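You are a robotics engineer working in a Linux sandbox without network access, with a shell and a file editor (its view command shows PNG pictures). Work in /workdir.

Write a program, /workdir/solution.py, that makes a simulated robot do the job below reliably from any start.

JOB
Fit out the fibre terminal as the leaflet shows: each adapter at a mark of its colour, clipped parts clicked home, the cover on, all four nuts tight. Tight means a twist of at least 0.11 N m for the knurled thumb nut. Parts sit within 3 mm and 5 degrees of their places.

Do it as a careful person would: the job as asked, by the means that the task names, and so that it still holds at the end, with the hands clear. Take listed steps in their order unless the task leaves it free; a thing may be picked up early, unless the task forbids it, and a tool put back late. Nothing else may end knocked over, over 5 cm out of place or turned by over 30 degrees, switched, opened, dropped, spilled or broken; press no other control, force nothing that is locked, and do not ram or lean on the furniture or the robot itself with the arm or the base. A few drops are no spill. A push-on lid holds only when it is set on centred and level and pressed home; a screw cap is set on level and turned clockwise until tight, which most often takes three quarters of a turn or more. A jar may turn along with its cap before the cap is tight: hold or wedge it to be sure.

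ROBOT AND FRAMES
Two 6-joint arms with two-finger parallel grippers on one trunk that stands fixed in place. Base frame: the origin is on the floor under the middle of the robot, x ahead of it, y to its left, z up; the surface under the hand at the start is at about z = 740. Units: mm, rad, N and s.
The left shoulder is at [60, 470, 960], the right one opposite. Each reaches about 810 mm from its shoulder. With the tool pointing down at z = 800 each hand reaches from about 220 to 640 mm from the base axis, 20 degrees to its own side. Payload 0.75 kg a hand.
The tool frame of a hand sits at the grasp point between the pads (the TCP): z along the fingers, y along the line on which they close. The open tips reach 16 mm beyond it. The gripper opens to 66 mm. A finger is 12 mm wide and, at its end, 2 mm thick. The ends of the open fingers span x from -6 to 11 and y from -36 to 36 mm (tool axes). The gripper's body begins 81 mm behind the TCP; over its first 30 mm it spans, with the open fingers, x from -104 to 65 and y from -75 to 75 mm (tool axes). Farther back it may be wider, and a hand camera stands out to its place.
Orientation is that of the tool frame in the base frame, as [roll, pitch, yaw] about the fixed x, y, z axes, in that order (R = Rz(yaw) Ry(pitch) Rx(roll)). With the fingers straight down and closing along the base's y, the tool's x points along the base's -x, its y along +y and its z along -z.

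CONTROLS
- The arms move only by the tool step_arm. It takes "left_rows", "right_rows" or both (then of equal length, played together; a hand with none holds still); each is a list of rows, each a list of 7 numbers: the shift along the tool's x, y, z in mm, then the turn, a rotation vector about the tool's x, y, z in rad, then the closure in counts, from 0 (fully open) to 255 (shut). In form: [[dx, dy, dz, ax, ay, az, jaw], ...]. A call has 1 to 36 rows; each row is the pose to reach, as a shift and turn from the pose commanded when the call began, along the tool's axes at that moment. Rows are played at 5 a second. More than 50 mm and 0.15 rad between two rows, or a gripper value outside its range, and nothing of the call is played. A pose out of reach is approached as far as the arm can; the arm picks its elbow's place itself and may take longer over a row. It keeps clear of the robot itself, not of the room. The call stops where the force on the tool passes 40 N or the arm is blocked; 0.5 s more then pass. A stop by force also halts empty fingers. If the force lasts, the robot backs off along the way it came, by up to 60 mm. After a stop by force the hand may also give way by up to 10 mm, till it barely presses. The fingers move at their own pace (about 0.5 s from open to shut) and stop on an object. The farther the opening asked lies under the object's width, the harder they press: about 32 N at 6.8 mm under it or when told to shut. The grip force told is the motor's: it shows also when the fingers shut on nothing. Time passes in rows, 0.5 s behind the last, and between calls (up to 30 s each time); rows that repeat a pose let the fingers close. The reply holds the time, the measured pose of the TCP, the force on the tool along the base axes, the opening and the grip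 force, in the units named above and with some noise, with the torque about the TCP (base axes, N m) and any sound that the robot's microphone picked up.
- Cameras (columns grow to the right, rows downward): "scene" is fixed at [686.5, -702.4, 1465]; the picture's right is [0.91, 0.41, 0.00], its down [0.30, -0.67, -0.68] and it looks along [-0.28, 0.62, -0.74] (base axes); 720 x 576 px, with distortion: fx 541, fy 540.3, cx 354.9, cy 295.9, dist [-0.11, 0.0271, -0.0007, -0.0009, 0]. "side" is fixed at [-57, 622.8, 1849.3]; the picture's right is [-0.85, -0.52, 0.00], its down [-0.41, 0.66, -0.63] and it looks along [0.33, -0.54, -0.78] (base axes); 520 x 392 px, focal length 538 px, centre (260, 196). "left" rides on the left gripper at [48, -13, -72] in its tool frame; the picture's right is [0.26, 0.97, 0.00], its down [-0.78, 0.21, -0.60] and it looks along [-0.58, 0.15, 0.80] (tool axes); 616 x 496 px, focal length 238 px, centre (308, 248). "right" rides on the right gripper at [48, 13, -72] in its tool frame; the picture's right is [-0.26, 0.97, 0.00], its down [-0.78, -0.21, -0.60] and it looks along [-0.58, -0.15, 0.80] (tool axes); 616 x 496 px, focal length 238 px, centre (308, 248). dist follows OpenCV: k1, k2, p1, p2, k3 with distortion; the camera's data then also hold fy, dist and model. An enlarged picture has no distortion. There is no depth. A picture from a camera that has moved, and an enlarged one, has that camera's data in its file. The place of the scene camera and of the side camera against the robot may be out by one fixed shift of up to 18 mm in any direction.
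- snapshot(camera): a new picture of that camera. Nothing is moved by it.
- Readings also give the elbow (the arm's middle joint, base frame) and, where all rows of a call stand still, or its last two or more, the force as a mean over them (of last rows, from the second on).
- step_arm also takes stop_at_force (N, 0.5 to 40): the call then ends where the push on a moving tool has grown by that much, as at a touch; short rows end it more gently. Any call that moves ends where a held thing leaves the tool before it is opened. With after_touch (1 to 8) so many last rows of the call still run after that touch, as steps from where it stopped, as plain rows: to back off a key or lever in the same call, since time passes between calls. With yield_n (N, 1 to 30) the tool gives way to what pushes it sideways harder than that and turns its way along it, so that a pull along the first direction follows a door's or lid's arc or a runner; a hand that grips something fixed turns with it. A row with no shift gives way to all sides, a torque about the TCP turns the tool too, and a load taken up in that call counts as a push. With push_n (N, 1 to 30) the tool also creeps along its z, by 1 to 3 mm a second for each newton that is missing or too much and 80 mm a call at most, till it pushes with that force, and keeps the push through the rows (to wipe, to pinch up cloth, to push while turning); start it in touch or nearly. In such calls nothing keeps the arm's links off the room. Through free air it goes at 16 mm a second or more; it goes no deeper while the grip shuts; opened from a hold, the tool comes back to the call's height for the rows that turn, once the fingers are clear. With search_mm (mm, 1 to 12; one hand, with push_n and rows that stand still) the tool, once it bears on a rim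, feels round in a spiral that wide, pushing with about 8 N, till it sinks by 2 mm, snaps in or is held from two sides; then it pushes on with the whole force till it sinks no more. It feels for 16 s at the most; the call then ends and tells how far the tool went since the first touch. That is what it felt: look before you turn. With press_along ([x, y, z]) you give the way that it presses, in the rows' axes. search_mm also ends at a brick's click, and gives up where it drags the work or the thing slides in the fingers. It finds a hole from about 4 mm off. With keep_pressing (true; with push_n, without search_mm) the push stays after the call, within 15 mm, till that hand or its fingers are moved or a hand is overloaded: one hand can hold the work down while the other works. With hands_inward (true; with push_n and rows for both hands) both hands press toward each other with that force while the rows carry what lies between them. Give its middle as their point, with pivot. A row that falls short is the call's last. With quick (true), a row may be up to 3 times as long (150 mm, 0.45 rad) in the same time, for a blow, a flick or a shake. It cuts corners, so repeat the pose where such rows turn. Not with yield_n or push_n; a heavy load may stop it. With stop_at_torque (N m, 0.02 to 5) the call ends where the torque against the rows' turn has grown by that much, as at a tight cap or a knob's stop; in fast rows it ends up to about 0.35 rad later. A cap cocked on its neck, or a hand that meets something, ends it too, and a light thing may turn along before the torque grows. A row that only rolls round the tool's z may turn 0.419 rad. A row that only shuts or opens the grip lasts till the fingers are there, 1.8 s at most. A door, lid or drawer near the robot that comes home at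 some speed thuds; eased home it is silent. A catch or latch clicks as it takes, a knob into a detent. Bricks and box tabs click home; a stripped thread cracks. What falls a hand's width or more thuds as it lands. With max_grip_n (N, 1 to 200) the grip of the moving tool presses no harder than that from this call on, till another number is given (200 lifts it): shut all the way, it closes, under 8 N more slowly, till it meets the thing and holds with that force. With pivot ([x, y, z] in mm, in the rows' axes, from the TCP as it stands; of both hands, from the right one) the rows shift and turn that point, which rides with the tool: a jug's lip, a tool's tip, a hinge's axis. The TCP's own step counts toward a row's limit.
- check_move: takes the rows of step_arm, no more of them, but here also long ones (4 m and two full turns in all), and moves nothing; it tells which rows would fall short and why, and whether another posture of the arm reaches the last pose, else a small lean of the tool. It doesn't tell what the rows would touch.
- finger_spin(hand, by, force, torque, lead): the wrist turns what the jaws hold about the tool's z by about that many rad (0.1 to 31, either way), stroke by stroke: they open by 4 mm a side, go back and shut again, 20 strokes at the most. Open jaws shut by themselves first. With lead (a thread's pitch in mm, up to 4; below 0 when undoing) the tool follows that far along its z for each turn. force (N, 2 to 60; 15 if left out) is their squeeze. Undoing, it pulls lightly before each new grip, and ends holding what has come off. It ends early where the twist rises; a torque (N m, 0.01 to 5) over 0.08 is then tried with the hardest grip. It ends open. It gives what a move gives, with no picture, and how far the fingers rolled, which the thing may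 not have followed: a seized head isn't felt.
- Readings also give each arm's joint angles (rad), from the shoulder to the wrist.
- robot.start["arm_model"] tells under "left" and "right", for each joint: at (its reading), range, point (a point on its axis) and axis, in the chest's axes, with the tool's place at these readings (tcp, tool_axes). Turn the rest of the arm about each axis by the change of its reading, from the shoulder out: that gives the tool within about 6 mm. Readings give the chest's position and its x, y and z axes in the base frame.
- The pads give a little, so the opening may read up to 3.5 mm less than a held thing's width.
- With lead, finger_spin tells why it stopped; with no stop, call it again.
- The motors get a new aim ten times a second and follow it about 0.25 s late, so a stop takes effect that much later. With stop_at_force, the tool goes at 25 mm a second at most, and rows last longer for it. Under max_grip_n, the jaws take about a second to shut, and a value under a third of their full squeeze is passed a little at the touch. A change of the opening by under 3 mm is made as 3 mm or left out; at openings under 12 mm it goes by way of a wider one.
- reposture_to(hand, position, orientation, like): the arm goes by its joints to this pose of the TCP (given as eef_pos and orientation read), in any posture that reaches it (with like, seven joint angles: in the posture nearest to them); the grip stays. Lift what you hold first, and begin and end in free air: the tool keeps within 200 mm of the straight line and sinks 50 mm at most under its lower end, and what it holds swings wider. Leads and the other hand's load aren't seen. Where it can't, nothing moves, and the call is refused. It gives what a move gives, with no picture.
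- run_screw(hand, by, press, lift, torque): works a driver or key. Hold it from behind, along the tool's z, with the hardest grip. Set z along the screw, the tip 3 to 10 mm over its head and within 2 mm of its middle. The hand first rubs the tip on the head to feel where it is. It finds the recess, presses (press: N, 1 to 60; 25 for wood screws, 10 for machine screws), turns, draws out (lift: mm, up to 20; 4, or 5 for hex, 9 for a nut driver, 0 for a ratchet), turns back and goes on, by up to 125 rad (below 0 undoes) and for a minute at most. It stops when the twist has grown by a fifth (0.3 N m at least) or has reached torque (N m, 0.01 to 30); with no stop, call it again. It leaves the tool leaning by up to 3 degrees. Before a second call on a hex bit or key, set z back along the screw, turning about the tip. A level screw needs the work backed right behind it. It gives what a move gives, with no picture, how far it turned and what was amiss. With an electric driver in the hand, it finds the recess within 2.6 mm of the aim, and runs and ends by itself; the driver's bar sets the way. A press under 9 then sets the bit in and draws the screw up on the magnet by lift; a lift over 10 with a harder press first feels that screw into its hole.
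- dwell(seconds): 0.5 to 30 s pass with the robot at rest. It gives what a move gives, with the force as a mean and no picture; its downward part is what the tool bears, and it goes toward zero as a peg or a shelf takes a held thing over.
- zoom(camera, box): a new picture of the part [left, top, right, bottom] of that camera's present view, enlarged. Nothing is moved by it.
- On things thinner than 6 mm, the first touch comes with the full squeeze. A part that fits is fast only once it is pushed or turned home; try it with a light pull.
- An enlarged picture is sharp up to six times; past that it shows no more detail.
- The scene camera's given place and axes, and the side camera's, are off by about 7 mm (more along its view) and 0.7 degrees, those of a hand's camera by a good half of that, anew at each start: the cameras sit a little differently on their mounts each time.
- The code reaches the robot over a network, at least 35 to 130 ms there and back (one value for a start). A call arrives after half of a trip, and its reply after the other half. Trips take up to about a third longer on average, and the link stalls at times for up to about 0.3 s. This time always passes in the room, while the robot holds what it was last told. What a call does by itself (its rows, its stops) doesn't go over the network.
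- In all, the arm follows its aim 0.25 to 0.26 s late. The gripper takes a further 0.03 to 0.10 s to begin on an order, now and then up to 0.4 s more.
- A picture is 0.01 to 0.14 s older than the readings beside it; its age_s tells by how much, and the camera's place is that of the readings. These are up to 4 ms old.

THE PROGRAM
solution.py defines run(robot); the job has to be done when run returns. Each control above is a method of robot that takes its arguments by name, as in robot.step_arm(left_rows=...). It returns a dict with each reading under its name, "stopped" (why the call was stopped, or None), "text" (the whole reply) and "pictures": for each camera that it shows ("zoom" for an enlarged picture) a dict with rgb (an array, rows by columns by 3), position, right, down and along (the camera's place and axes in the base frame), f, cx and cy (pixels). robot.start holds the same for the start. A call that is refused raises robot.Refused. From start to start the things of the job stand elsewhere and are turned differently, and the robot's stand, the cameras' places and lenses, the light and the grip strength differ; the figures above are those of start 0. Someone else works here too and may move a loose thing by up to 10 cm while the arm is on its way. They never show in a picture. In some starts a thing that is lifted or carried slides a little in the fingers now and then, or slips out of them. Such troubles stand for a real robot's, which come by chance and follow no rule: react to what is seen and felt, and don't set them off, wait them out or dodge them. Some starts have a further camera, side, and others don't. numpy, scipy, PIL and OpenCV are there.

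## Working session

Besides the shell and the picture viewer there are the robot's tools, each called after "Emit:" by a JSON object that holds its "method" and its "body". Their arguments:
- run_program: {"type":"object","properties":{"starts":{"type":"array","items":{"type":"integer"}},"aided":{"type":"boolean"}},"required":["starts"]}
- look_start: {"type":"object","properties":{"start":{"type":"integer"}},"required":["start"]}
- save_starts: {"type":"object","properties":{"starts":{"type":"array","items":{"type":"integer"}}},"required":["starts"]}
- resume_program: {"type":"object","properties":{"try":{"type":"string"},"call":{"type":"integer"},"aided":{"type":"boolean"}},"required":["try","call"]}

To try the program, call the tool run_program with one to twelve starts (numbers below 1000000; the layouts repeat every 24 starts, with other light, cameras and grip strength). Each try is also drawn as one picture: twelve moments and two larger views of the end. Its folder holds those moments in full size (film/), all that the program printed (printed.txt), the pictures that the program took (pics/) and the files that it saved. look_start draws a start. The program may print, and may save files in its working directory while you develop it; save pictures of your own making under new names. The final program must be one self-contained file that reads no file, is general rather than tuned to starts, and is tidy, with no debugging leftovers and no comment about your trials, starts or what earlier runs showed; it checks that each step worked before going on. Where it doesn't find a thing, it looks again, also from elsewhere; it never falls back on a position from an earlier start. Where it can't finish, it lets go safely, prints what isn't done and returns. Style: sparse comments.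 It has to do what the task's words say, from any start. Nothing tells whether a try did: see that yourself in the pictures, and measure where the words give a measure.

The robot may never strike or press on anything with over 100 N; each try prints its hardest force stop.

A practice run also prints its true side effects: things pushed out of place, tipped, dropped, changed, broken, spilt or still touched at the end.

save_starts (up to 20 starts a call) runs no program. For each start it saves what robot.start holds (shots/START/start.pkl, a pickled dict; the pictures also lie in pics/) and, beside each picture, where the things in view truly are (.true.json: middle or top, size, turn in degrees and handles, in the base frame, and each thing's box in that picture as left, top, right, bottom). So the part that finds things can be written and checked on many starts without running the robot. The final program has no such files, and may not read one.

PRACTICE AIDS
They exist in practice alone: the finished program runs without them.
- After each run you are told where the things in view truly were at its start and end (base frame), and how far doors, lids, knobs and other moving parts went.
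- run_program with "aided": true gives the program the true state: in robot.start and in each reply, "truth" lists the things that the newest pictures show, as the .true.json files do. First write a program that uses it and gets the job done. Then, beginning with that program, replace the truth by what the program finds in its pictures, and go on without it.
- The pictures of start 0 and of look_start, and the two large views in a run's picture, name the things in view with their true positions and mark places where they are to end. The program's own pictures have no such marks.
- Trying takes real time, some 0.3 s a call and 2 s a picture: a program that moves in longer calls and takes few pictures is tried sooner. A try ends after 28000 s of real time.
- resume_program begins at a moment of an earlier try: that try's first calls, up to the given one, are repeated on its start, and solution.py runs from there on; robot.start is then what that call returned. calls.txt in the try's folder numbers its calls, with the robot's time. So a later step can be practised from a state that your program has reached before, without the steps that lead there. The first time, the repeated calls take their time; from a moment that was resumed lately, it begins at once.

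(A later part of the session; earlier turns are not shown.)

Emit:
{"method": "run_program", "body": {"starts": [0,12,15,13,26,27,28,31,32,43]}}

```text
start 0: the program ran to its end; ended at 2626 s after 1343 calls; force stops 0; side effects: none; picture: runs/040_start0/film.png
truly, at the start (base frame, mm): terminal shell middle [413.0, -148.0, 764.0], turned 92.0 degrees; cable clamp middle [357.0, 32.0, 744.0], turned -169.0 degrees; splice deck middle [433.0, 234.0, 745.0], turned 56.0 degrees; clear terminal cover middle [435.0, -397.0, 757.0], turned 4.0 degrees; blue adapter middle [275.0, 25.0, 745.0], turned -67.0 degrees; blue adapter middle [223.0, -159.0, 745.0], turned -90.0 degrees; green adapter middle [267.0, -47.0, 745.0], turned 66.0 degrees; green adapter middle [285.0, -247.0, 745.0], turned -165.0 degrees; blue adapter middle [226.0, -246.0, 745.0], turned 3.0 degrees; green adapter middle [227.0, -101.0, 745.0], turned 157.0 degrees; cable grommet middle [232.0, -333.0, 746.0], turned 157.0 degrees; cable grommet middle [271.0, -169.0, 746.0], turned -168.0 degrees; fibre spool middle [388.0, 103.0, 748.0], turned 22.0 degrees; fibre spool middle [342.0, 238.0, 748.0], turned 108.0 degrees; splitter module middle [551.0, 204.0, 746.0], turned -90.0 degrees; knurled thumb nut middle [530.0, 38.0, 747.0], turned 30.0 degrees
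truly, at the end (base frame, mm): terminal shell middle [372.0, -173.0, 764.0], turned 89.0 degrees; cable clamp middle [334.0, -229.0, 756.0], turned -92.0 degrees; splice deck middle [353.0, -129.0, 761.0], turned -91.0 degrees; clear terminal cover middle [372.0, -173.0, 779.0], turned 89.0 degrees; blue adapter middle [435.0, -247.0, 757.0], turned 89.0 degrees; blue adapter middle [435.0, -218.0, 757.0], turned -91.0 degrees; green adapter middle [436.0, -160.0, 757.0], turned 89.0 degrees; green adapter middle [436.0, -189.0, 757.0], turned 88.0 degrees; blue adapter middle [437.0, -131.0, 757.0], turned 89.0 degrees; green adapter middle [437.0, -102.0, 757.0], turned -92.0 degrees; cable grommet middle [305.0, -214.0, 754.0], turned -92.0 degrees; cable grommet middle [305.0, -244.0, 754.0], turned -92.0 degrees; fibre spool middle [381.0, -243.0, 753.0], turned -168.0 degrees; fibre spool middle [382.0, -199.0, 753.0], turned -44.0 degrees; splitter module middle [402.0, -127.0, 752.0], turned -91.0 degrees; knurled thumb nut middle [370.0, -284.0, 788.0], turned 102.0 degrees
 21.14]
   dry [ 1.13  0.88  1.46 -0.42  0.04  0.28]
   dry [ 0.34 -0.88  0.29 -0.28  0.05  0.17]
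   wind 37.18 -0.04 16.80 [-0.18  0.38 -0.37] [ 1.8  1.8 11.9]
   wind 37.37 -0.01 16.80 [-0.37  0.72 -0.35] [-1.8 -3.9 11.4]
   wind 37.58 -0.00 16.60 [ 0.11  0.92 -0.62] [ 2.  -0.2 10.9]
   wind 37.77 -0.00 16.60 [ 0.19  1.17 -0.71] [ 1.3  0.2 12.2]
   wind 37.97 -0.04 16.60 [ 0.57  1.06 -0.77] [ 0.2  0.2 11.2]
   wind 38.17 0.01 16.60 [ 0.84  1.2  -0.71] [ 5.1  5.  13.3]
   wind 38.37 -0.01 16.60 [ 0.81  1.27 -1.06] [ 4.8  4.6 12.2]
   wind 38.56 0.04 16.60 [ 1.19  1.31 -0.97] [ 3.3  3.8 12.5]
   wind 38.77 0.10 16.60 [ 1.62  0.87 -1.01] [ 6.1  6.  12. ]
   wind 38.96 0.20 16.60 [ 1.71  0.75 -1.23] [ 4.1  3.5 12.8]
   wind 39.16 0.31 16.80 [ 1.63  0.6  -1.52] [-1.4 -4.2  9.9]
   wind 39.36 0.29 17.30 [ 1.83  0.67 -1.57] [ 6.4  5.4 11.4]
  shell 0.63 1328 [-0.28 -0.85 -0.45 -0.22 -0.12  1.07]
  seat 0.97 [-0.04 -0.6   1.07  0.15 -0.99 -0.16]
The terminal is fitted out.
END real 2770.09

start 12: the program ran to its end; ended at 2481 s after 1305 calls; force stops 0; side effects: none; picture: runs/040_start12/film.png
truly, at the start (base frame, mm): terminal shell middle [456.0, -166.0, 764.0], turned -91.0 degrees; cable clamp middle [393.0, 12.0, 744.0], turned 97.0 degrees; splice deck middle [464.0, 124.0, 745.0], turned 121.0 degrees; clear terminal cover middle [545.0, -408.0, 757.0], turned -2.0 degrees; blue adapter middle [289.0, -88.0, 745.0], turned -72.0 degrees; blue adapter middle [273.0, -194.0, 745.0], turned -93.0 degrees; green adapter middle [348.0, -105.0, 745.0], turned 72.0 degrees; green adapter middle [385.0, -332.0, 745.0], turned 37.0 degrees; blue adapter middle [304.0, -248.0, 745.0], turned 139.0 degrees; green adapter middle [289.0, -141.0, 745.0], turned 9.0 degrees; cable grommet middle [583.0, -295.0, 746.0], turned 135.0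 degrees; cable grommet middle [379.0, -428.0, 746.0], turned -147.0 degrees; fibre spool middle [373.0, 176.0, 748.0], turned 153.0 degrees; fibre spool middle [303.0, 119.0, 748.0], turned -174.0 degrees; splitter module middle [482.0, 4.0, 746.0], turned -67.0 degrees; knurled thumb nut middle [632.0, -146.0, 747.0], turned -92.0 degrees
truly, at the end (base frame, mm): terminal shell middle [411.0, -191.0, 764.0], turned -105.0 degrees; cable clamp middle [463.0, -147.0, 756.0], turned -105.0 degrees; splice deck middle [418.0, -239.0, 761.0], turned 75.0 degrees; clear terminal cover middle [410.0, -191.0, 779.0], turned 75.0 degrees; blue adapter middle [338.0, -216.0, 757.0], turned 74.0 degrees; blue adapter middle [362.0, -132.0, 757.0], turned -105.0 degrees; green adapter middle [331.0, -244.0, 757.0], turned -105.0 degrees; green adapter middle [346.0, -188.0, 757.0], turned 75.0 degrees; blue adapter middle [369.0, -104.0, 757.0], turned -105.0 degrees; green adapter middle [354.0, -160.0, 757.0], turned 75.0 degrees; cable grommet middle [494.0, -139.0, 754.0], turned 74.0 degrees; cable grommet middle [486.0, -168.0, 754.0], turned -105.0 degrees; fibre spool middle [408.0, -163.0, 753.0], turned 137.0 degrees; fibre spool middle [420.0, -121.0, 753.0], turned 176.0 degrees; splitter module middle [371.0, -228.0, 752.0], turned 74.0 degrees; knurled thumb nut middle [441.0, -84.0, 788.0], turned -124.0 degrees
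5]
   dry [-0.93  0.93  0.24 -0.16 -0.23  0.14]
   dry [ 0.96 -0.56  0.06 -0.05  0.11 -0.08]
   dry [ 0.29 -0.7  -1.21  0.06  0.05 -0.05]
spin 37.28 [ 1.51  0.27 -1.12] F [1.3 0.7 7.9] twist 0.10 16.60
  nut 0.95 [0.31 0.57 1.16] in tool [-0.73 -1.65 22.82]
   dry [ 0.91  0.91  0.13 -0.3   0.19  0.05]
   dry [ 0.1  -0.64 -0.66 -0.09  0.04  0.26]
   wind 37.47 -0.05 17.50 [ 0.11  0.12 -0.4 ] [ 0.3 -0.8 16. ]
   wind 37.66 -0.02 16.80 [ 0.17  0.58 -1.45] [ 1.3 -0.8 14.4]
   wind 37.86 -0.05 16.80 [ 0.34  0.57 -1.62] [ 0.4  0.3 11.3]
   wind 38.06 -0.02 16.80 [ 0.51  0.66 -1.84] [-1.1 -3.4 13.3]
   wind 38.25 0.06 16.80 [ 0.58  0.73 -1.72] [ 0.   0.2 10.8]
   wind 38.46 0.09 16.80 [ 0.71  0.65 -1.93] [ 1.5  0.6 12.6]
   wind 38.64 0.30 16.80 [ 0.82  0.64 -1.95] [-1.2 -1.8 12.6]
   wind 38.84 0.39 16.80 [ 1.06  0.63 -2.2 ] [ 2.3 -0.9 12.3]
  shell 0.57 1438 [ 0.15  0.55  0.11 -0.31  0.12 -1.07]
  seat 0.96 [-0.02  0.29  1.21 -0.46 -0.19 -0.12]
The terminal is fitted out.
END real 2609.31

start 15: the program ran to its end; ended at 1902 s after 859 calls; force stops 0; side effects: none; picture: runs/040_start15/film.png
truly, at the start (base frame, mm): terminal shell middle [451.0, -48.0, 764.0], turned -89.0 degrees; cable clamp middle [351.0, 162.0, 744.0], turned 99.0 degrees; splice deck middle [432.0, 160.0, 745.0], turned -73.0 degrees; clear terminal cover middle [398.0, -315.0, 757.0], turned 0.0 degrees; blue adapter middle [319.0, 235.0, 745.0], turned 26.0 degrees; blue adapter middle [291.0, 8.0, 745.0], turned 165.0 degrees; green adapter middle [306.0, 66.0, 745.0], turned 72.0 degrees; green adapter middle [374.0, -209.0, 745.0], turned -6.0 degrees; blue adapter middle [328.0, -69.0, 745.0], turned 3.0 degrees; green adapter middle [342.0, 6.0, 745.0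], turned 90.0 degrees; cable grommet middle [612.0, -215.0, 746.0], turned -104.0 degrees; cable grommet middle [309.0, -151.0, 746.0], turned 87.0 degrees; fibre spool middle [626.0, 64.0, 748.0], turned 153.0 degrees; fibre spool middle [432.0, 279.0, 748.0], turned 106.0 degrees; splitter module middle [691.0, 170.0, 746.0], turned -25.0 degrees; knurled thumb nut middle [557.0, 11.0, 747.0], turned -118.0 degrees
truly, at the end (base frame, mm): terminal shell middle [593.0, -140.0, 763.0], turned -43.0 degrees; cable clamp middle [351.0, 162.0, 744.0], turned 99.0 degrees; splice deck middle [432.0, 160.0, 745.0], turned -73.0 degrees; clear terminal cover middle [425.0, -31.0, 770.0], turned -98.0 degrees; blue adapter middle [319.0, 235.0, 745.0], turned 26.0 degrees; blue adapter middle [291.0, 8.0, 745.0], turned 165.0 degrees; green adapter middle [306.0, 66.0, 745.0], turned 72.0 degrees; green adapter middle [374.0, -209.0, 745.0], turned -6.0 degrees; blue adapter middle [281.0, -195.0, 745.0], turned 3.0 degrees; green adapter middle [350.0, 91.0, 745.0], turned 92.0 degrees; cable grommet middle [665.0, -292.0, 746.0], turned -35.0 degrees; cable grommet middle [324.0, -145.0, 746.0], turned 153.0 degrees; fibre spool middle [318.0, -47.0, 748.0], turned 90.0 degrees; fibre spool middle [609.0, -113.0, 748.0], turned -165.0 degrees; splitter module middle [691.0, 170.0, 746.0], turned -25.0 degrees; knurled thumb nut middle [557.0, 11.0, 747.0], turned -118.0 degrees

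first 0.44 651
first 0.46 657
first 0.10 697
first 0.27 106
Trying again: the shell is nowhere to be seen
  at call 828
first 0.30 699
first 0.27 567
first 0.08 698
first 0.35 559
first 0.41 617
first 0.12 471
first 0.13 451
first 0.20 929
first 0.13 842
first 0.12 507
first 0.11 568
first 0.20 489
first 0.11 609
first 0.55 591
first 0.41 659
first 0.10 700
first 0.20 5
Trying again: the shell is nowhere to be seen
  at call 843
first 0.27 608
first 0.22 618
first 0.08 711
first 0.35 535
first 0.44 593
first 0.12 479
first 0.10 565
first 0.19 841
first 0.15 790
first 0.12 458
first 0.39 660
first 0.18 489
first 0.12 667
first 0.48 586
first 0.43 650
first 0.10 650
first 0.60 5
Trying again: the shell is nowhere to be seen
  at call 858
Stopped: the shell is nowhere to be seen
Not done: spool, spool, splitter, blue adapter, blue adapter, green adapter, green adapter, blue adapter, green adapter, grommet, grommet, clamp, nut, nut, deck, holder, holder, cover, nut, nut
END real 2188.67

start 13: the program ran to its end; ended at 1100 s after 533 calls; force stops 0; side effects: none; picture: runs/040_start13/film.png
truly, at the start (base frame, mm): terminal shell middle [410.0, -20.0, 764.0], turned -90.0 degrees; cable clamp middle [570.0, 225.0, 744.0], turned -5.0 degrees; splice deck middle [417.0, 167.0, 745.0], turned -89.0 degrees; clear terminal cover middle [456.0, -275.0, 757.0], turned -4.0 degrees; blue adapter middle [348.0, 184.0, 745.0], turned -70.0 degrees; blue adapter middle [281.0, -85.0, 745.0], turned -30.0 degrees; green adapter middle [305.0, 117.0, 745.0], turned -60.0 degrees; green adapter middle [251.0, -247.0, 745.0], turned -79.0 degrees; blue adapter middle [241.0, -152.0, 745.0], turned -78.0 degrees; green adapter middle [252.0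, -2.0, 745.0], turned -78.0 degrees; cable grommet middle [230.0, -59.0, 746.0], turned -44.0 degrees; cable grommet middle [369.0, -169.0, 746.0], turned 143.0 degrees; fibre spool middle [380.0, 275.0, 748.0], turned -95.0 degrees; fibre spool middle [362.0, 349.0, 748.0], turned 14.0 degrees; splitter module middle [251.0, 276.0, 746.0], turned 21.0 degrees; knurled thumb nut middle [595.0, 30.0, 747.0], turned 34.0 degrees
truly, at the end (base frame, mm): terminal shell middle [368.0, -7.0, 764.0], turned -75.0 degrees; cable clamp middle [435.0, 70.0, 744.0], turned 115.0 degrees; splice deck middle [417.0, 167.0, 745.0], turned -89.0 degrees; clear terminal cover middle [497.0, -315.0, 757.0], turned -5.0 degrees; blue adapter middle [296.0, 19.0, 758.0], turned -75.0 degrees; blue adapter middle [289.0, 47.0, 757.0], turned 105.0 degrees; green adapter middle [303.0, -9.0, 757.0], turned -75.0 degrees; green adapter middle [326.0, -93.0, 757.0], turned 105.0 degrees; blue adapter middle [318.0, -65.0, 757.0], turned 105.0 degrees; green adapter middle [311.0, -37.0, 757.0], turned -75.0 degrees; cable grommet middle [422.0, 51.0, 754.0], turned -74.0 degrees; cable grommet middle [414.0, 80.0, 754.0], turned -74.0 degrees; fibre spool middle [341.0, 58.0, 753.0], turned 40.0 degrees; fibre spool middle [352.0, 16.0, 753.0], turned -62.0 degrees; splitter module middle [352.0, -59.0, 752.0], turned -75.0 degrees; knurled thumb nut middle [595.0, 30.0, 747.0], turned 34.0 degrees
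 743.83]
found clamp 0.97 [430.94  70.82 743.83] [-0.  0.  1.]
Trying again: the clamp cannot be taken as it lies
  at call 516
found clamp 0.90 [431.14  70.95 743.83] [-0. -0.  1.]
Trying again: the clamp cannot be taken as it lies
  at call 518
first 0.08 406
first 0.10 357
first 0.89 761
  second look clamp 0.87 1.00 [431.63  70.43 743.83]
found clamp 0.96 [430.93  71.   743.83] [-0.  0.  1.]
Trying again: the clamp cannot be taken as it lies
  at call 524
found clamp 0.90 [431.13  70.87 743.83] [-0. -0.  1.]
Trying again: the clamp cannot be taken as it lies
  at call 526
  second look clamp 0.87 1.00 [431.1   71.05 743.83]
found clamp 0.96 [430.9   70.99 743.83] [0. 0. 1.]
Trying again: the clamp cannot be taken as it lies
  at call 529
found clamp 0.91 [431.15  70.99 743.83] [-0. -0.  1.]
Trying again: the clamp cannot be taken as it lies
  at call 531
Stopped: the clamp cannot be taken as it lies
Not done: clamp, nut, nut, deck, holder, holder, cover, nut, nut
END real 1179.36

start 26: the program ran to its end; ended at 2377 s after 1260 calls; force stops 0; side effects: none; picture: runs/040_start26/film.png
truly, at the start (base frame, mm): terminal shell middle [460.0, -70.0, 764.0], turned -90.0 degrees; cable clamp middle [459.0, 245.0, 744.0], turned -6.0 degrees; splice deck middle [480.0, 153.0, 745.0], turned -93.0 degrees; clear terminal cover middle [509.0, -326.0, 757.0], turned 10.0 degrees; blue adapter middle [271.0, 131.0, 745.0], turned -174.0 degrees; blue adapter middle [357.0, -194.0, 745.0], turned 82.0 degrees; green adapter middle [320.0, -97.0, 745.0], turned 107.0 degrees; green adapter middle [324.0, -255.0, 745.0], turned -94.0 degrees; blue adapter middle [305.0, -163.0, 745.0], turned -90.0 degrees; green adapter middle [324.0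, 33.0, 745.0], turned -50.0 degrees; cable grommet middle [575.0, -191.0, 746.0], turned 5.0 degrees; cable grommet middle [280.0, -212.0, 746.0], turned -136.0 degrees; fibre spool middle [329.0, 193.0, 748.0], turned 162.0 degrees; fibre spool middle [400.0, 119.0, 748.0], turned 104.0 degrees; splitter module middle [627.0, 169.0, 746.0], turned 73.0 degrees; knurled thumb nut middle [631.0, 44.0, 747.0], turned -54.0 degrees
truly, at the end (base frame, mm): terminal shell middle [382.0, -109.0, 764.0], turned -25.0 degrees; cable clamp middle [347.0, -50.0, 756.0], turned 155.0 degrees; splice deck middle [430.0, -109.0, 761.0], turned -25.0 degrees; clear terminal cover middle [382.0, -108.0, 779.0], turned -25.0 degrees; blue adapter middle [394.0, -184.0, 757.0], turned 155.0 degrees; blue adapter middle [289.0, -135.0, 757.0], turned 155.0 degrees; green adapter middle [342.0, -160.0, 757.0], turned 155.0 degrees; green adapter middle [420.0, -197.0, 757.0], turned 155.0 degrees; blue adapter middle [316.0, -147.0, 757.0], turned -25.0 degrees; green adapter middle [368.0, -172.0, 757.0], turned -25.0 degrees; cable grommet middle [345.0, -18.0, 754.0], turned 155.0 degrees; cable grommet middle [372.0, -31.0, 754.0], turned -26.0 degrees; fibre spool middle [354.0, -107.0, 753.0], turned -179.0 degrees; fibre spool middle [314.0, -88.0, 753.0], turned 175.0 degrees; splitter module middle [411.0, -155.0, 752.0], turned -25.0 degrees; knurled thumb nut middle [482.0, -156.0, 788.0], turned 35.0 degrees
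1 -0.79 22.23]
spin 35.21 [ 0.47 -0.2  -1.09] F [2.7 1.  9.9] twist 0.18 16.60
  nut 0.94 [-0.14 -0.5   0.82] in tool [ 0.78 -0.28 22.22]
spin 37.28 [ 1.    0.85 -0.39] F [ 2.5 -0.5  9.8] twist 0.16 16.60
  nut 0.95 [0.06 0.18 1.58] in tool [ 0.06 -0.99 21.89]
   dry [ 0.97  0.96  2.93 -0.34  0.12 -0.06]
   dry [-1.21  0.45 -0.85 -0.29 -0.08 -0.11]
   dry [-0.56  0.56  1.15 -0.5   0.1   0.05]
   wind 37.46 0.06 17.40 [ 0.54  0.15 -0.46] [ 3.8  2.  12.9]
   wind 37.67 0.09 17.40 [ 0.26  0.13 -0.33] [-3.2 -3.5 12. ]
   wind 37.86 0.12 17.40 [ 0.29  0.14 -0.43] [-7.4 -6.3 11.5]
   wind 38.06 0.18 17.40 [ 0.08  0.   -0.38] [-3.4 -1.9 10.8]
   wind 38.25 0.24 17.40 [ 0.37 -0.21 -0.37] [-5.8 -5.3 12.3]
   wind 38.45 0.32 17.60 [ 0.22 -0.06 -0.93] [-0.4 -1.3 12.7]
   wind 38.66 0.14 17.80 [ 0.53 -0.23 -1.82] [-2.3 -2.6 11.1]
  shell 0.52 866 [-0.25  1.71  0.71 -0.28  0.19 -0.6 ]
  seat 0.94 [ 0.51 -0.56  0.23 -0.16 -0.45 -0.02]
The terminal is fitted out.
END real 2541.25 cpu 170.31 rss 270

start 27: the program ran to its end; ended at 2263 s after 1248 calls; force stops 0; side effects: none; picture: runs/040_start27/film.png
truly, at the start (base frame, mm): terminal shell middle [461.0, -176.0, 764.0], turned -91.0 degrees; cable clamp middle [581.0, 45.0, 744.0], turned 78.0 degrees; splice deck middle [483.0, 60.0, 745.0], turned 96.0 degrees; clear terminal cover middle [486.0, -432.0, 757.0], turned 173.0 degrees; blue adapter middle [410.0, -3.0, 745.0], turned -74.0 degrees; blue adapter middle [294.0, -266.0, 745.0], turned 46.0 degrees; green adapter middle [295.0, -133.0, 745.0], turned -126.0 degrees; green adapter middle [312.0, -457.0, 745.0], turned -3.0 degrees; blue adapter middle [278.0, -199.0, 745.0], turned -1.0 degrees; green adapter middle [343.0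, -241.0, 745.0], turned 29.0 degrees; cable grommet middle [591.0, -125.0, 746.0], turned 147.0 degrees; cable grommet middle [323.0, -354.0, 746.0], turned 104.0 degrees; fibre spool middle [305.0, 98.0, 748.0], turned 164.0 degrees; fibre spool middle [385.0, 131.0, 748.0], turned 42.0 degrees; splitter module middle [326.0, -12.0, 746.0], turned -2.0 degrees; knurled thumb nut middle [620.0, -187.0, 747.0], turned 167.0 degrees
truly, at the end (base frame, mm): terminal shell middle [432.0, -222.0, 764.0], turned -89.0 degrees; cable clamp middle [470.0, -165.0, 756.0], turned 90.0 degrees; splice deck middle [452.0, -266.0, 761.0], turned -89.0 degrees; clear terminal cover middle [432.0, -223.0, 779.0], turned -89.0 degrees; blue adapter middle [369.0, -267.0, 757.0], turned -89.0 degrees; blue adapter middle [367.0, -151.0, 757.0], turned 91.0 degrees; green adapter middle [368.0, -238.0, 757.0], turned 91.0 degrees; green adapter middle [369.0, -296.0, 757.0], turned -90.0 degrees; blue adapter middle [368.0, -180.0, 757.0], turned 91.0 degrees; green adapter middle [368.0, -209.0, 757.0], turned 91.0 degrees; cable grommet middle [497.0, -180.0, 754.0], turned -90.0 degrees; cable grommet middle [497.0, -150.0, 754.0], turned 90.0 degrees; fibre spool middle [421.0, -153.0, 753.0], turned 130.0 degrees; fibre spool middle [421.0, -197.0, 753.0], turned -174.0 degrees; splitter module middle [403.0, -269.0, 752.0], turned 91.0 degrees; knurled thumb nut middle [469.0, -191.0, 767.0], turned -59.0 degrees
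0.4  9.6] twist 0.19 17.60
  nut 0.87 [-1.48  0.36 -0.02] in tool [-0.97  0.41 22.75]
   dry [-0.14  0.84  0.45 -0.17 -0.42 -0.01]
spin 34.40 [ 0.24 -0.92 -1.07] F [-1.3 -0.7 13.2] twist 0.21 16.90
  nut 0.87 [-0.26  0.41 -0.4 ] in tool [-0.03 -0.25 23.38]
spin 37.29 [ 1.2   0.25 -0.28] F [-0.3 -0.6  8.4] twist 0.15 16.70
  nut 0.86 [-0.92 -0.88  0.23] in tool [-1.01  0.97 23.02]
   dry [ 1.43  0.61  1.23 -0.41  0.22 -0.32]
   dry [ 1.08 -1.01 -1.28 -0.21  0.18  0.18]
   dry [-0.51  1.03  0.28 -0.6   0.18  0.44]
   wind 37.48 -0.00 17.40 [ 0.61 -0.17 -0.32] [-1.9 -1.5 15.7]
   wind 37.68 0.13 17.40 [ 0.68 -0.17 -0.17] [-4.7 -3.  16.2]
   wind 37.87 0.15 17.40 [ 0.49 -0.29 -0.49] [-3.8 -2.5 15.4]
   wind 38.06 0.28 17.50 [ 0.65 -0.38 -0.55] [-1.8 -2.  17.3]
   wind 38.26 0.18 18.10 [ 0.89 -0.44 -2.11] [-2.8 -2.  12.1]
  shell 0.46 1236 [-0.06  1.94 -0.14 -0.3   0.27 -1.6 ]
  seat 0.89 [ 0.01  0.31  0.68 -0.4  -0.19  0.04]
The terminal is fitted out.
END real 2507.11 cpu 182.17 rss 307

start 28: the program ran to its end; ended at 3200 s after 1735 calls; force stops 4, the hardest at 55 N; side effects: none; picture: runs/040_start28/film.png
truly, at the start (base frame, mm): terminal shell middle [460.0, -70.0, 764.0], turned -90.0 degrees; cable clamp middle [259.0, 94.0, 744.0], turned 86.0 degrees; splice deck middle [428.0, 172.0, 745.0], turned 83.0 degrees; clear terminal cover middle [485.0, -301.0, 757.0], turned -1.0 degrees; blue adapter middle [344.0, 32.0, 745.0], turned 163.0 degrees; blue adapter middle [313.0, -90.0, 745.0], turned 169.0 degrees; green adapter middle [369.0, 89.0, 745.0], turned 91.0 degrees; green adapter middle [275.0, -252.0, 745.0], turned 1.0 degrees; blue adapter middle [320.0, -146.0, 745.0], turned -167.0 degrees; green adapter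 middle [353.0, -23.0, 745.0], turned 152.0 degrees; cable grommet middle [296.0, -302.0, 746.0], turned 121.0 degrees; cable grommet middle [558.0, -400.0, 746.0], turned 8.0 degrees; fibre spool middle [583.0, 87.0, 748.0], turned -169.0 degrees; fibre spool middle [297.0, 256.0, 748.0], turned -32.0 degrees; splitter module middle [483.0, 284.0, 746.0], turned 136.0 degrees; knurled thumb nut middle [569.0, -19.0, 747.0], turned 58.0 degrees
truly, at the end (base frame, mm): terminal shell middle [397.0, -115.0, 764.0], turned -32.0 degrees; cable clamp middle [369.0, -53.0, 756.0], turned 148.0 degrees; splice deck middle [445.0, -121.0, 761.0], turned -32.0 degrees; clear terminal cover middle [398.0, -115.0, 779.0], turned 148.0 degrees; blue adapter middle [401.0, -192.0, 757.0], turned 148.0 degrees; blue adapter middle [302.0, -131.0, 757.0], turned -32.0 degrees; green adapter middle [376.0, -177.0, 757.0], turned -32.0 degrees; green adapter middle [425.0, -207.0, 757.0], turned 148.0 degrees; blue adapter middle [326.0, -147.0, 757.0], turned -32.0 degrees; green adapter middle [351.0, -162.0, 757.0], turned -32.0 degrees; cable grommet middle [370.0, -21.0, 754.0], turned 148.0 degrees; cable grommet middle [396.0, -37.0, 754.0], turned 149.0 degrees; fibre spool middle [332.0, -87.0, 753.0], turned 166.0 degrees; fibre spool middle [370.0, -110.0, 753.0], turned 32.0 degrees; splitter module middle [421.0, -164.0, 752.0], turned 149.0 degrees; knurled thumb nut middle [390.0, -67.0, 767.0], turned 4.0 degrees
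 0.  ]
spin 37.29 [-1.26 -1.35 -1.  ] F [ 0.2 -0.6 14.1] twist 0.13 16.40
  nut 0.93 [-0.14 -0.33  0.68] in tool [-0.4   3.05 23.01]
   dry [ 2.87 -3.47  4.32 -0.28  0.24 -0.02]
   dry [ 1.34  0.29  1.22 -0.46  0.31 -0.09]
   dry [ 1.21  1.46  1.17 -0.72  0.29 -0.07]
   wind 37.48 0.07 16.80 [ 0.44 -0.27 -0.23] [-3.2 -3.6 12.1]
   wind 37.68 0.04 16.80 [ 0.34 -0.49 -0.3 ] [-7.8 -6.4 13.5]
   wind 37.88 0.06 16.80 [ 0.28 -0.71 -0.41] [-7.2 -7.3 13.1]
   wind 38.08 0.07 16.80 [ 0.12 -0.86 -0.42] [-7.7 -6.6 13.1]
   wind 38.27 0.12 16.80 [ 0.16 -1.01 -0.32] [-10.8  -8.2  15.2]
   wind 38.47 0.10 16.80 [ 0.02 -1.08 -0.39] [-9.2 -8.8 13.8]
   wind 38.66 0.23 16.80 [-0.13 -1.23 -0.38] [ 3.6  1.8 15.6]
   wind 38.86 0.35 16.80 [-0.41 -1.12 -0.55] [-2.7 -3.7 12. ]
   wind 39.06 0.23 17.50 [-0.02 -0.9  -1.27] [ 5.2  1.6 14.1]
  shell 0.45 1044 [ 0.14  4.13 -0.33  0.19 -0.13 -2.44]
  seat 0.96 [-0.6   0.38  1.06  0.23  0.52 -0.08]
The terminal is fitted out.
END real 3173.54 cpu 207.81 rss 289

start 31: the program ran to its end; ended at 2288 s after 1196 calls; force stops 0; side effects: none; picture: runs/040_start31/film.png
truly, at the start (base frame, mm): terminal shell middle [405.0, -105.0, 764.0], turned -88.0 degrees; cable clamp middle [334.0, 201.0, 744.0], turned -145.0 degrees; splice deck middle [451.0, 100.0, 745.0], turned -116.0 degrees; clear terminal cover middle [434.0, -345.0, 757.0], turned 17.0 degrees; blue adapter middle [292.0, 10.0, 745.0], turned -82.0 degrees; blue adapter middle [231.0, -11.0, 745.0], turned 110.0 degrees; green adapter middle [296.0, -63.0, 745.0], turned 47.0 degrees; green adapter middle [293.0, -216.0, 745.0], turned -84.0 degrees; blue adapter middle [229.0, -287.0, 745.0], turned -16.0 degrees; green adapter middle [247.0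, -123.0, 745.0], turned 108.0 degrees; cable grommet middle [225.0, -185.0, 746.0], turned -110.0 degrees; cable grommet middle [297.0, -157.0, 746.0], turned -6.0 degrees; fibre spool middle [299.0, 98.0, 748.0], turned -38.0 degrees; fibre spool middle [543.0, 238.0, 748.0], turned -124.0 degrees; splitter module middle [637.0, 87.0, 746.0], turned -168.0 degrees; knurled thumb nut middle [550.0, 21.0, 747.0], turned 95.0 degrees
truly, at the end (base frame, mm): terminal shell middle [390.0, -160.0, 764.0], turned -89.0 degrees; cable clamp middle [426.0, -102.0, 756.0], turned -89.0 degrees; splice deck middle [411.0, -204.0, 761.0], turned 91.0 degrees; clear terminal cover middle [390.0, -161.0, 779.0], turned 91.0 degrees; blue adapter middle [324.0, -89.0, 757.0], turned -89.0 degrees; blue adapter middle [325.0, -118.0, 757.0], turned 91.0 degrees; green adapter middle [327.0, -176.0, 757.0], turned 92.0 degrees; green adapter middle [326.0, -147.0, 757.0], turned -88.0 degrees; blue adapter middle [328.0, -205.0, 757.0], turned -89.0 degrees; green adapter middle [328.0, -234.0, 757.0], turned -89.0 degrees; cable grommet middle [455.0, -117.0, 754.0], turned 90.0 degrees; cable grommet middle [454.0, -87.0, 754.0], turned 90.0 degrees; fibre spool middle [378.0, -90.0, 753.0], turned -37.0 degrees; fibre spool middle [379.0, -134.0, 753.0], turned -109.0 degrees; splitter module middle [362.0, -207.0, 752.0], turned -88.0 degrees; knurled thumb nut middle [393.0, -271.0, 788.0], turned 166.0 degrees
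-1.04] F [ 1.8  0.5 12.4] twist 0.16 16.80
  nut 0.91 [-1.02 -0.26  1.22] in tool [-0.03 -0.35 23.56]
spin 37.28 [ 1.    0.18 -0.54] F [-2.3 -0.2  9.7] twist 0.10 16.80
  nut 0.93 [-2.36 -0.18  1.32] in tool [ 0.12  0.07 24.04]
   dry [-0.52  0.39 -0.28  0.01  0.   -0.23]
   wind 37.48 -0.08 16.80 [0.1  0.01 0.15] [-1.4 -0.4 16.1]
   wind 37.67 0.04 16.80 [-0.05 -0.06  0.05] [-3.5 -2.7 14.8]
   wind 37.87 0.05 16.80 [ 0.1  -0.19 -0.11] [-4.3 -3.  15.5]
   wind 38.07 0.08 16.80 [ 0.04 -0.25 -0.07] [-3.  -3.1 15.1]
   wind 38.26 0.02 16.80 [ 0.06 -0.4  -0.38] [ 1.4  0.9 14. ]
   wind 38.46 0.15 16.80 [ 0.02 -0.5  -0.39] [-2.9 -2.3 12.1]
   wind 38.66 0.15 16.80 [-0.22 -0.37 -0.47] [-1.9 -2.6 14.5]
   wind 38.85 0.30 16.80 [-0.04 -0.49 -0.57] [-2.3 -2.2 14.1]
   wind 39.05 0.39 16.80 [-0.14 -0.54 -0.91] [ 2.4  0.7 13.9]
  shell 0.59 1289 [ 0.53  1.82  0.57 -0.18 -0.33 -1.39]
  seat 0.96 [-0.3  -0.57  0.45  0.51  0.62 -0.14]
The terminal is fitted out.
END real 2501.84 cpu 168.75 rss 266

start 32: the program ran to its end; ended at 2462 s after 1314 calls; force stops 0; side effects: none; picture: runs/040_start32/film.png
truly, at the start (base frame, mm): terminal shell middle [425.0, -151.0, 764.0], turned -94.0 degrees; cable clamp middle [237.0, 33.0, 744.0], turned -140.0 degrees; splice deck middle [493.0, 213.0, 745.0], turned -78.0 degrees; clear terminal cover middle [428.0, -386.0, 757.0], turned -5.0 degrees; blue adapter middle [352.0, 130.0, 745.0], turned 132.0 degrees; blue adapter middle [267.0, -144.0, 745.0], turned -97.0 degrees; green adapter middle [427.0, 28.0, 745.0], turned 176.0 degrees; green adapter middle [235.0, -276.0, 745.0], turned -99.0 degrees; blue adapter middle [268.0, -222.0, 745.0], turned -97.0 degrees; green adapter middle [313.0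, -97.0, 745.0], turned -77.0 degrees; cable grommet middle [316.0, -258.0, 746.0], turned -157.0 degrees; cable grommet middle [214.0, -155.0, 746.0], turned -102.0 degrees; fibre spool middle [343.0, 188.0, 748.0], turned -66.0 degrees; fibre spool middle [545.0, -2.0, 748.0], turned -61.0 degrees; splitter module middle [310.0, -29.0, 746.0], turned 93.0 degrees; knurled thumb nut middle [552.0, 97.0, 747.0], turned 37.0 degrees
truly, at the end (base frame, mm): terminal shell middle [404.0, -191.0, 764.0], turned -94.0 degrees; cable clamp middle [446.0, -137.0, 756.0], turned -94.0 degrees; splice deck middle [421.0, -236.0, 761.0], turned 86.0 degrees; clear terminal cover middle [405.0, -190.0, 779.0], turned 86.0 degrees; blue adapter middle [337.0, -229.0, 757.0], turned -94.0 degrees; blue adapter middle [346.0, -114.0, 757.0], turned -94.0 degrees; green adapter middle [336.0, -258.0, 757.0], turned -94.0 degrees; green adapter middle [340.0, -200.0, 757.0], turned -94.0 degrees; blue adapter middle [344.0, -143.0, 757.0], turned -94.0 degrees; green adapter middle [342.0, -171.0, 757.0], turned -95.0 degrees; cable grommet middle [476.0, -124.0, 754.0], turned 84.0 degrees; cable grommet middle [474.0, -154.0, 754.0], turned -95.0 degrees; fibre spool middle [396.0, -164.0, 753.0], turned 45.0 degrees; fibre spool middle [400.0, -120.0, 753.0], turned 17.0 degrees; splitter module middle [372.0, -234.0, 752.0], turned -94.0 degrees; knurled thumb nut middle [396.0, -301.0, 788.0], turned 177.0 degrees
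.97  0.79 -0.06 -0.28  0.02]
   dry [ 1.06  0.35 -0.58 -0.15 -0.56 -0.14]
spin 37.29 [ 0.78  0.21 -0.63] F [ 1.3  0.6 15.7] twist 0.14 16.80
  nut 0.96 [1.04 0.4  0.87] in tool [-1.19 -1.29 23.43]
   dry [ 1.43  3.69  0.63 -0.49  0.08  0.39]
   dry [-2.36 -0.73  0.39 -0.17 -0.11 -0.14]
   dry [-1.47  0.13  0.06 -0.19 -0.01 -0.19]
   wind 37.48 -0.06 16.80 [ 0.18  0.2  -0.42] [-5.2 -3.7 18.4]
   wind 37.67 0.04 16.80 [ 0.23  0.16 -0.59] [-7.4 -2.2 17.3]
   wind 37.86 0.05 16.80 [ 0.43  0.19 -0.46] [-2.1 -1.2 14.6]
   wind 38.06 0.13 16.80 [ 0.16  0.09 -0.73] [-3.  -1.2 13.2]
   wind 38.25 0.19 16.80 [ 0.44  0.21 -0.76] [-4.5 -2.  15.7]
   wind 38.45 0.23 16.80 [ 0.56  0.05 -0.74] [-3.5 -2.2 14.8]
   wind 38.64 0.29 16.80 [ 0.62  0.25 -1.07] [-5.  -1.6 12.7]
   wind 38.84 0.34 17.20 [ 0.73  0.19 -1.63] [-4.  -1.4 14.3]
  shell 0.54 1471 [ 0.08 -0.5  -0.33 -0.63 -0.04 -0.35]
  seat 0.96 [ 0.1  -0.72  1.07  0.09 -0.01 -0.02]
The terminal is fitted out.
END real 2591.19 cpu 165.49 rss 342

start 43: the program ran to its end; ended at 2271 s after 1253 calls; force stops 1, the hardest at 40 N; side effects: none; picture: runs/040_start43/film.png
truly, at the start (base frame, mm): terminal shell middle [413.0, -6.0, 764.0], turned -90.0 degrees; cable clamp middle [323.0, 320.0, 744.0], turned -14.0 degrees; splice deck middle [445.0, 213.0, 745.0], turned -102.0 degrees; clear terminal cover middle [462.0, -266.0, 757.0], turned -5.0 degrees; blue adapter middle [279.0, 171.0, 745.0], turned 7.0 degrees; blue adapter middle [351.0, -158.0, 745.0], turned -9.0 degrees; green adapter middle [218.0, 33.0, 745.0], turned 136.0 degrees; green adapter middle [277.0, -120.0, 745.0], turned -59.0 degrees; blue adapter middle [243.0, -212.0, 745.0], turned 139.0 degrees; green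 adapter middle [287.0, 5.0, 745.0], turned -105.0 degrees; cable grommet middle [272.0, 58.0, 746.0], turned 30.0 degrees; cable grommet middle [287.0, -293.0, 746.0], turned -117.0 degrees; fibre spool middle [538.0, 250.0, 748.0], turned -112.0 degrees; fibre spool middle [349.0, 158.0, 748.0], turned -180.0 degrees; splitter module middle [317.0, 250.0, 746.0], turned -145.0 degrees; knurled thumb nut middle [526.0, 136.0, 747.0], turned -100.0 degrees
truly, at the end (base frame, mm): terminal shell middle [387.0, 2.0, 764.0], turned -76.0 degrees; cable clamp middle [409.0, 67.0, 756.0], turned 104.0 degrees; splice deck middle [417.0, -36.0, 761.0], turned 104.0 degrees; clear terminal cover middle [387.0, 1.0, 779.0], turned -76.0 degrees; blue adapter middle [314.0, 29.0, 757.0], turned -77.0 degrees; blue adapter middle [307.0, 57.0, 757.0], turned 104.0 degrees; green adapter middle [343.0, -84.0, 757.0], turned -76.0 degrees; green adapter middle [328.0, -28.0, 757.0], turned 104.0 degrees; blue adapter middle [335.0, -56.0, 757.0], turned -76.0 degrees; green adapter middle [321.0, 1.0, 757.0], turned -76.0 degrees; cable grommet middle [441.0, 59.0, 754.0], turned 106.0 degrees; cable grommet middle [433.0, 88.0, 754.0], turned 105.0 degrees; fibre spool middle [371.0, 25.0, 753.0], turned -97.0 degrees; fibre spool middle [360.0, 67.0, 753.0], turned 15.0 degrees; splitter module middle [370.0, -50.0, 752.0], turned -76.0 degrees; knurled thumb nut middle [403.0, 92.0, 767.0], turned -145.0 degrees
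ist 0.14 16.70
  nut 0.96 [-3.   -0.82  0.83] in tool [-1.21  1.65 22.44]
   dry [ 2.32  3.03  0.08 -0.41  0.15  0.23]
   dry [ 0.71 -1.79  0.52 -0.28  0.13 -0.03]
   dry [-1.98 -1.87 -0.97  0.15  0.   -0.09]
   wind 37.48 0.06 16.70 [ 0.43  0.44 -0.45] [-0.1 -2.  16.8]
   wind 37.67 0.07 16.70 [ 0.28  0.29 -0.54] [-5.3 -6.4 15.7]
   wind 37.87 0.08 16.70 [ 0.32  0.77 -0.62] [-3.1 -5.  15. ]
   wind 38.06 0.10 16.70 [ 0.3   0.8  -0.45] [-4.  -4.7 13.3]
   wind 38.26 0.13 16.70 [ 0.33  0.75 -0.72] [-5.9 -4.8 13.2]
   wind 38.46 0.15 16.70 [ 0.32  0.82 -0.48] [-5.4 -6.1 13.2]
   wind 38.65 0.11 16.70 [ 0.59  1.1  -0.84] [ 1.5  0.6 15.3]
   wind 38.85 0.21 16.70 [ 0.83  1.17 -0.73] [ 4.6  3.9 15.2]
   wind 39.04 0.26 16.70 [ 0.87  1.3  -1.09] [ 4.7  3.3 13.5]
   wind 39.24 0.35 16.90 [ 0.96  1.46 -1.24] [ 5.9  4.8 11.7]
  shell 0.54 1242 [ 0.19  3.77  0.28 -0.79 -0.38 -1.95]
  seat 0.96 [ 0.25 -0.62 -0.15  0.23  0.56 -0.06]
The terminal is fitted out.
END real 2489.76 cpu 158.16 rss 270
```

```bash
cd /workdir; ls; cat solution.py; wc -l src/*; cat dev/tr.sh; tail -5 /tmp/mem.log
```

```text
bak
dev
pics
runs
shots
solution.py
src
start0
import sys; sys.path.insert(0,'/workdir/dev')
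from x8 import mixed
run=mixed({0:['cover','cover','deck','holder'],12:['cover','deck','clamp','nut'],15:['cover','spool','splitter','blue adapter'],13:None})
    81 src/a_geom.py
   113 src/b_shape.py
    63 src/c_models.py
   194 src/d_fit.py
    67 src/e_chain.py
   202 src/f_arm.py
   153 src/g_eye.py
   128 src/h_bench.py
   281 src/i_plan.py
   206 src/j_hands.py
   164 src/k_spot.py
   280 src/l_survey.py
   247 src/m_seat.py
   210 src/n_job.py
  2389 total
#!/bin/bash
# troubles of a run
grep -h -e '^===' -e '^Trying' -e '^Stopped' -e 'stopped in' -e 'thud' -e '^found' -e '^INJECTED' -e 'crack' -e Traceback -e '^Not done' -e '^The term' /workdir/runs/$1/printed.txt | sed -n '/^===/,$p' | sed -e 's/ real .*//' -e 's/; the commanded.*//' -e "s/\['stopped in row [0-9]* (\(.\)[a-z]* hand):/\1/" -e 's/Trying again: /! /' -e 's/=== site /#/' -e 's/ call / c/' -e 's/ t \([0-9]*\)\.[0-9]*/ t\1/' | uniq -c | sed 's/^ *1 //; s/^ *//' | awk '/^#/{printf "\n%s",$0; next}{printf " | %s",$0}' | awk '{ if (index($0,"|")) {if(n)print ""; print; n=0} else {printf "%s; ",$0; n=1}}' | cut -c1-${2:-700}; echo
Mem:            3984         377        3118          13         748        3606
 21:06:14 up  9:19,  0 users,  load average: 0.38, 0.19, 0.56
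21:06:45
Mem:            3984         399        3209          13         635        3585
 21:06:45 up  9:20,  0 users,  load average: 0.42, 0.22, 0.56
```

```bash
cd /workdir; ls -d */ | tail -30; for s in 15 13; do dev/tr.sh 040_start$s 170 | head -70; done
```

```text
bak/
dev/
pics/
runs/
shots/
src/
start0/
; 
#0 spool c113 t329 | INJECTED drop spool row 27 of 32 [318.3, -56.1, 817.3] in shell [-80.29 -11.68  77.73] | ! the arm was stopped on its way | found spool 0.78 [355.81 

; #0 spool c89 t255; #1 spool c115 t303; 
#2 splitter c137 t338 | INJECTED drop splitter row 10 of 21 [306.6, -137.4, 815.7] in shell [106.87 -89.79  77.21] | ! the arm was stopped on its way | found splitter 0.7
#3 blue adapter c186 t431; #4 blue adapter c210 t474; #5 green adapter c231 t516; #6 green adapter c253 t552; 
#7 blue adapter c282 t608 | INJECTED drop blue adapter row 27 of 30 [308.5, -101.6, 808.2] in shell [ 75.33 -77.72  68.49] | ! the arm was stopped on its way | found blue
#8 green adapter c329 t703; #9 grommet c363 t770; #10 grommet c425 t901; 
#11 clamp c475 t1000 | INJECTED drop clamp row 22 of 26 [409.8, 70.0, 809.0] in shell [-64.14  63.33  69.17] | ! the arm was stopped on its way | found clamp 0.91 [431.23
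```

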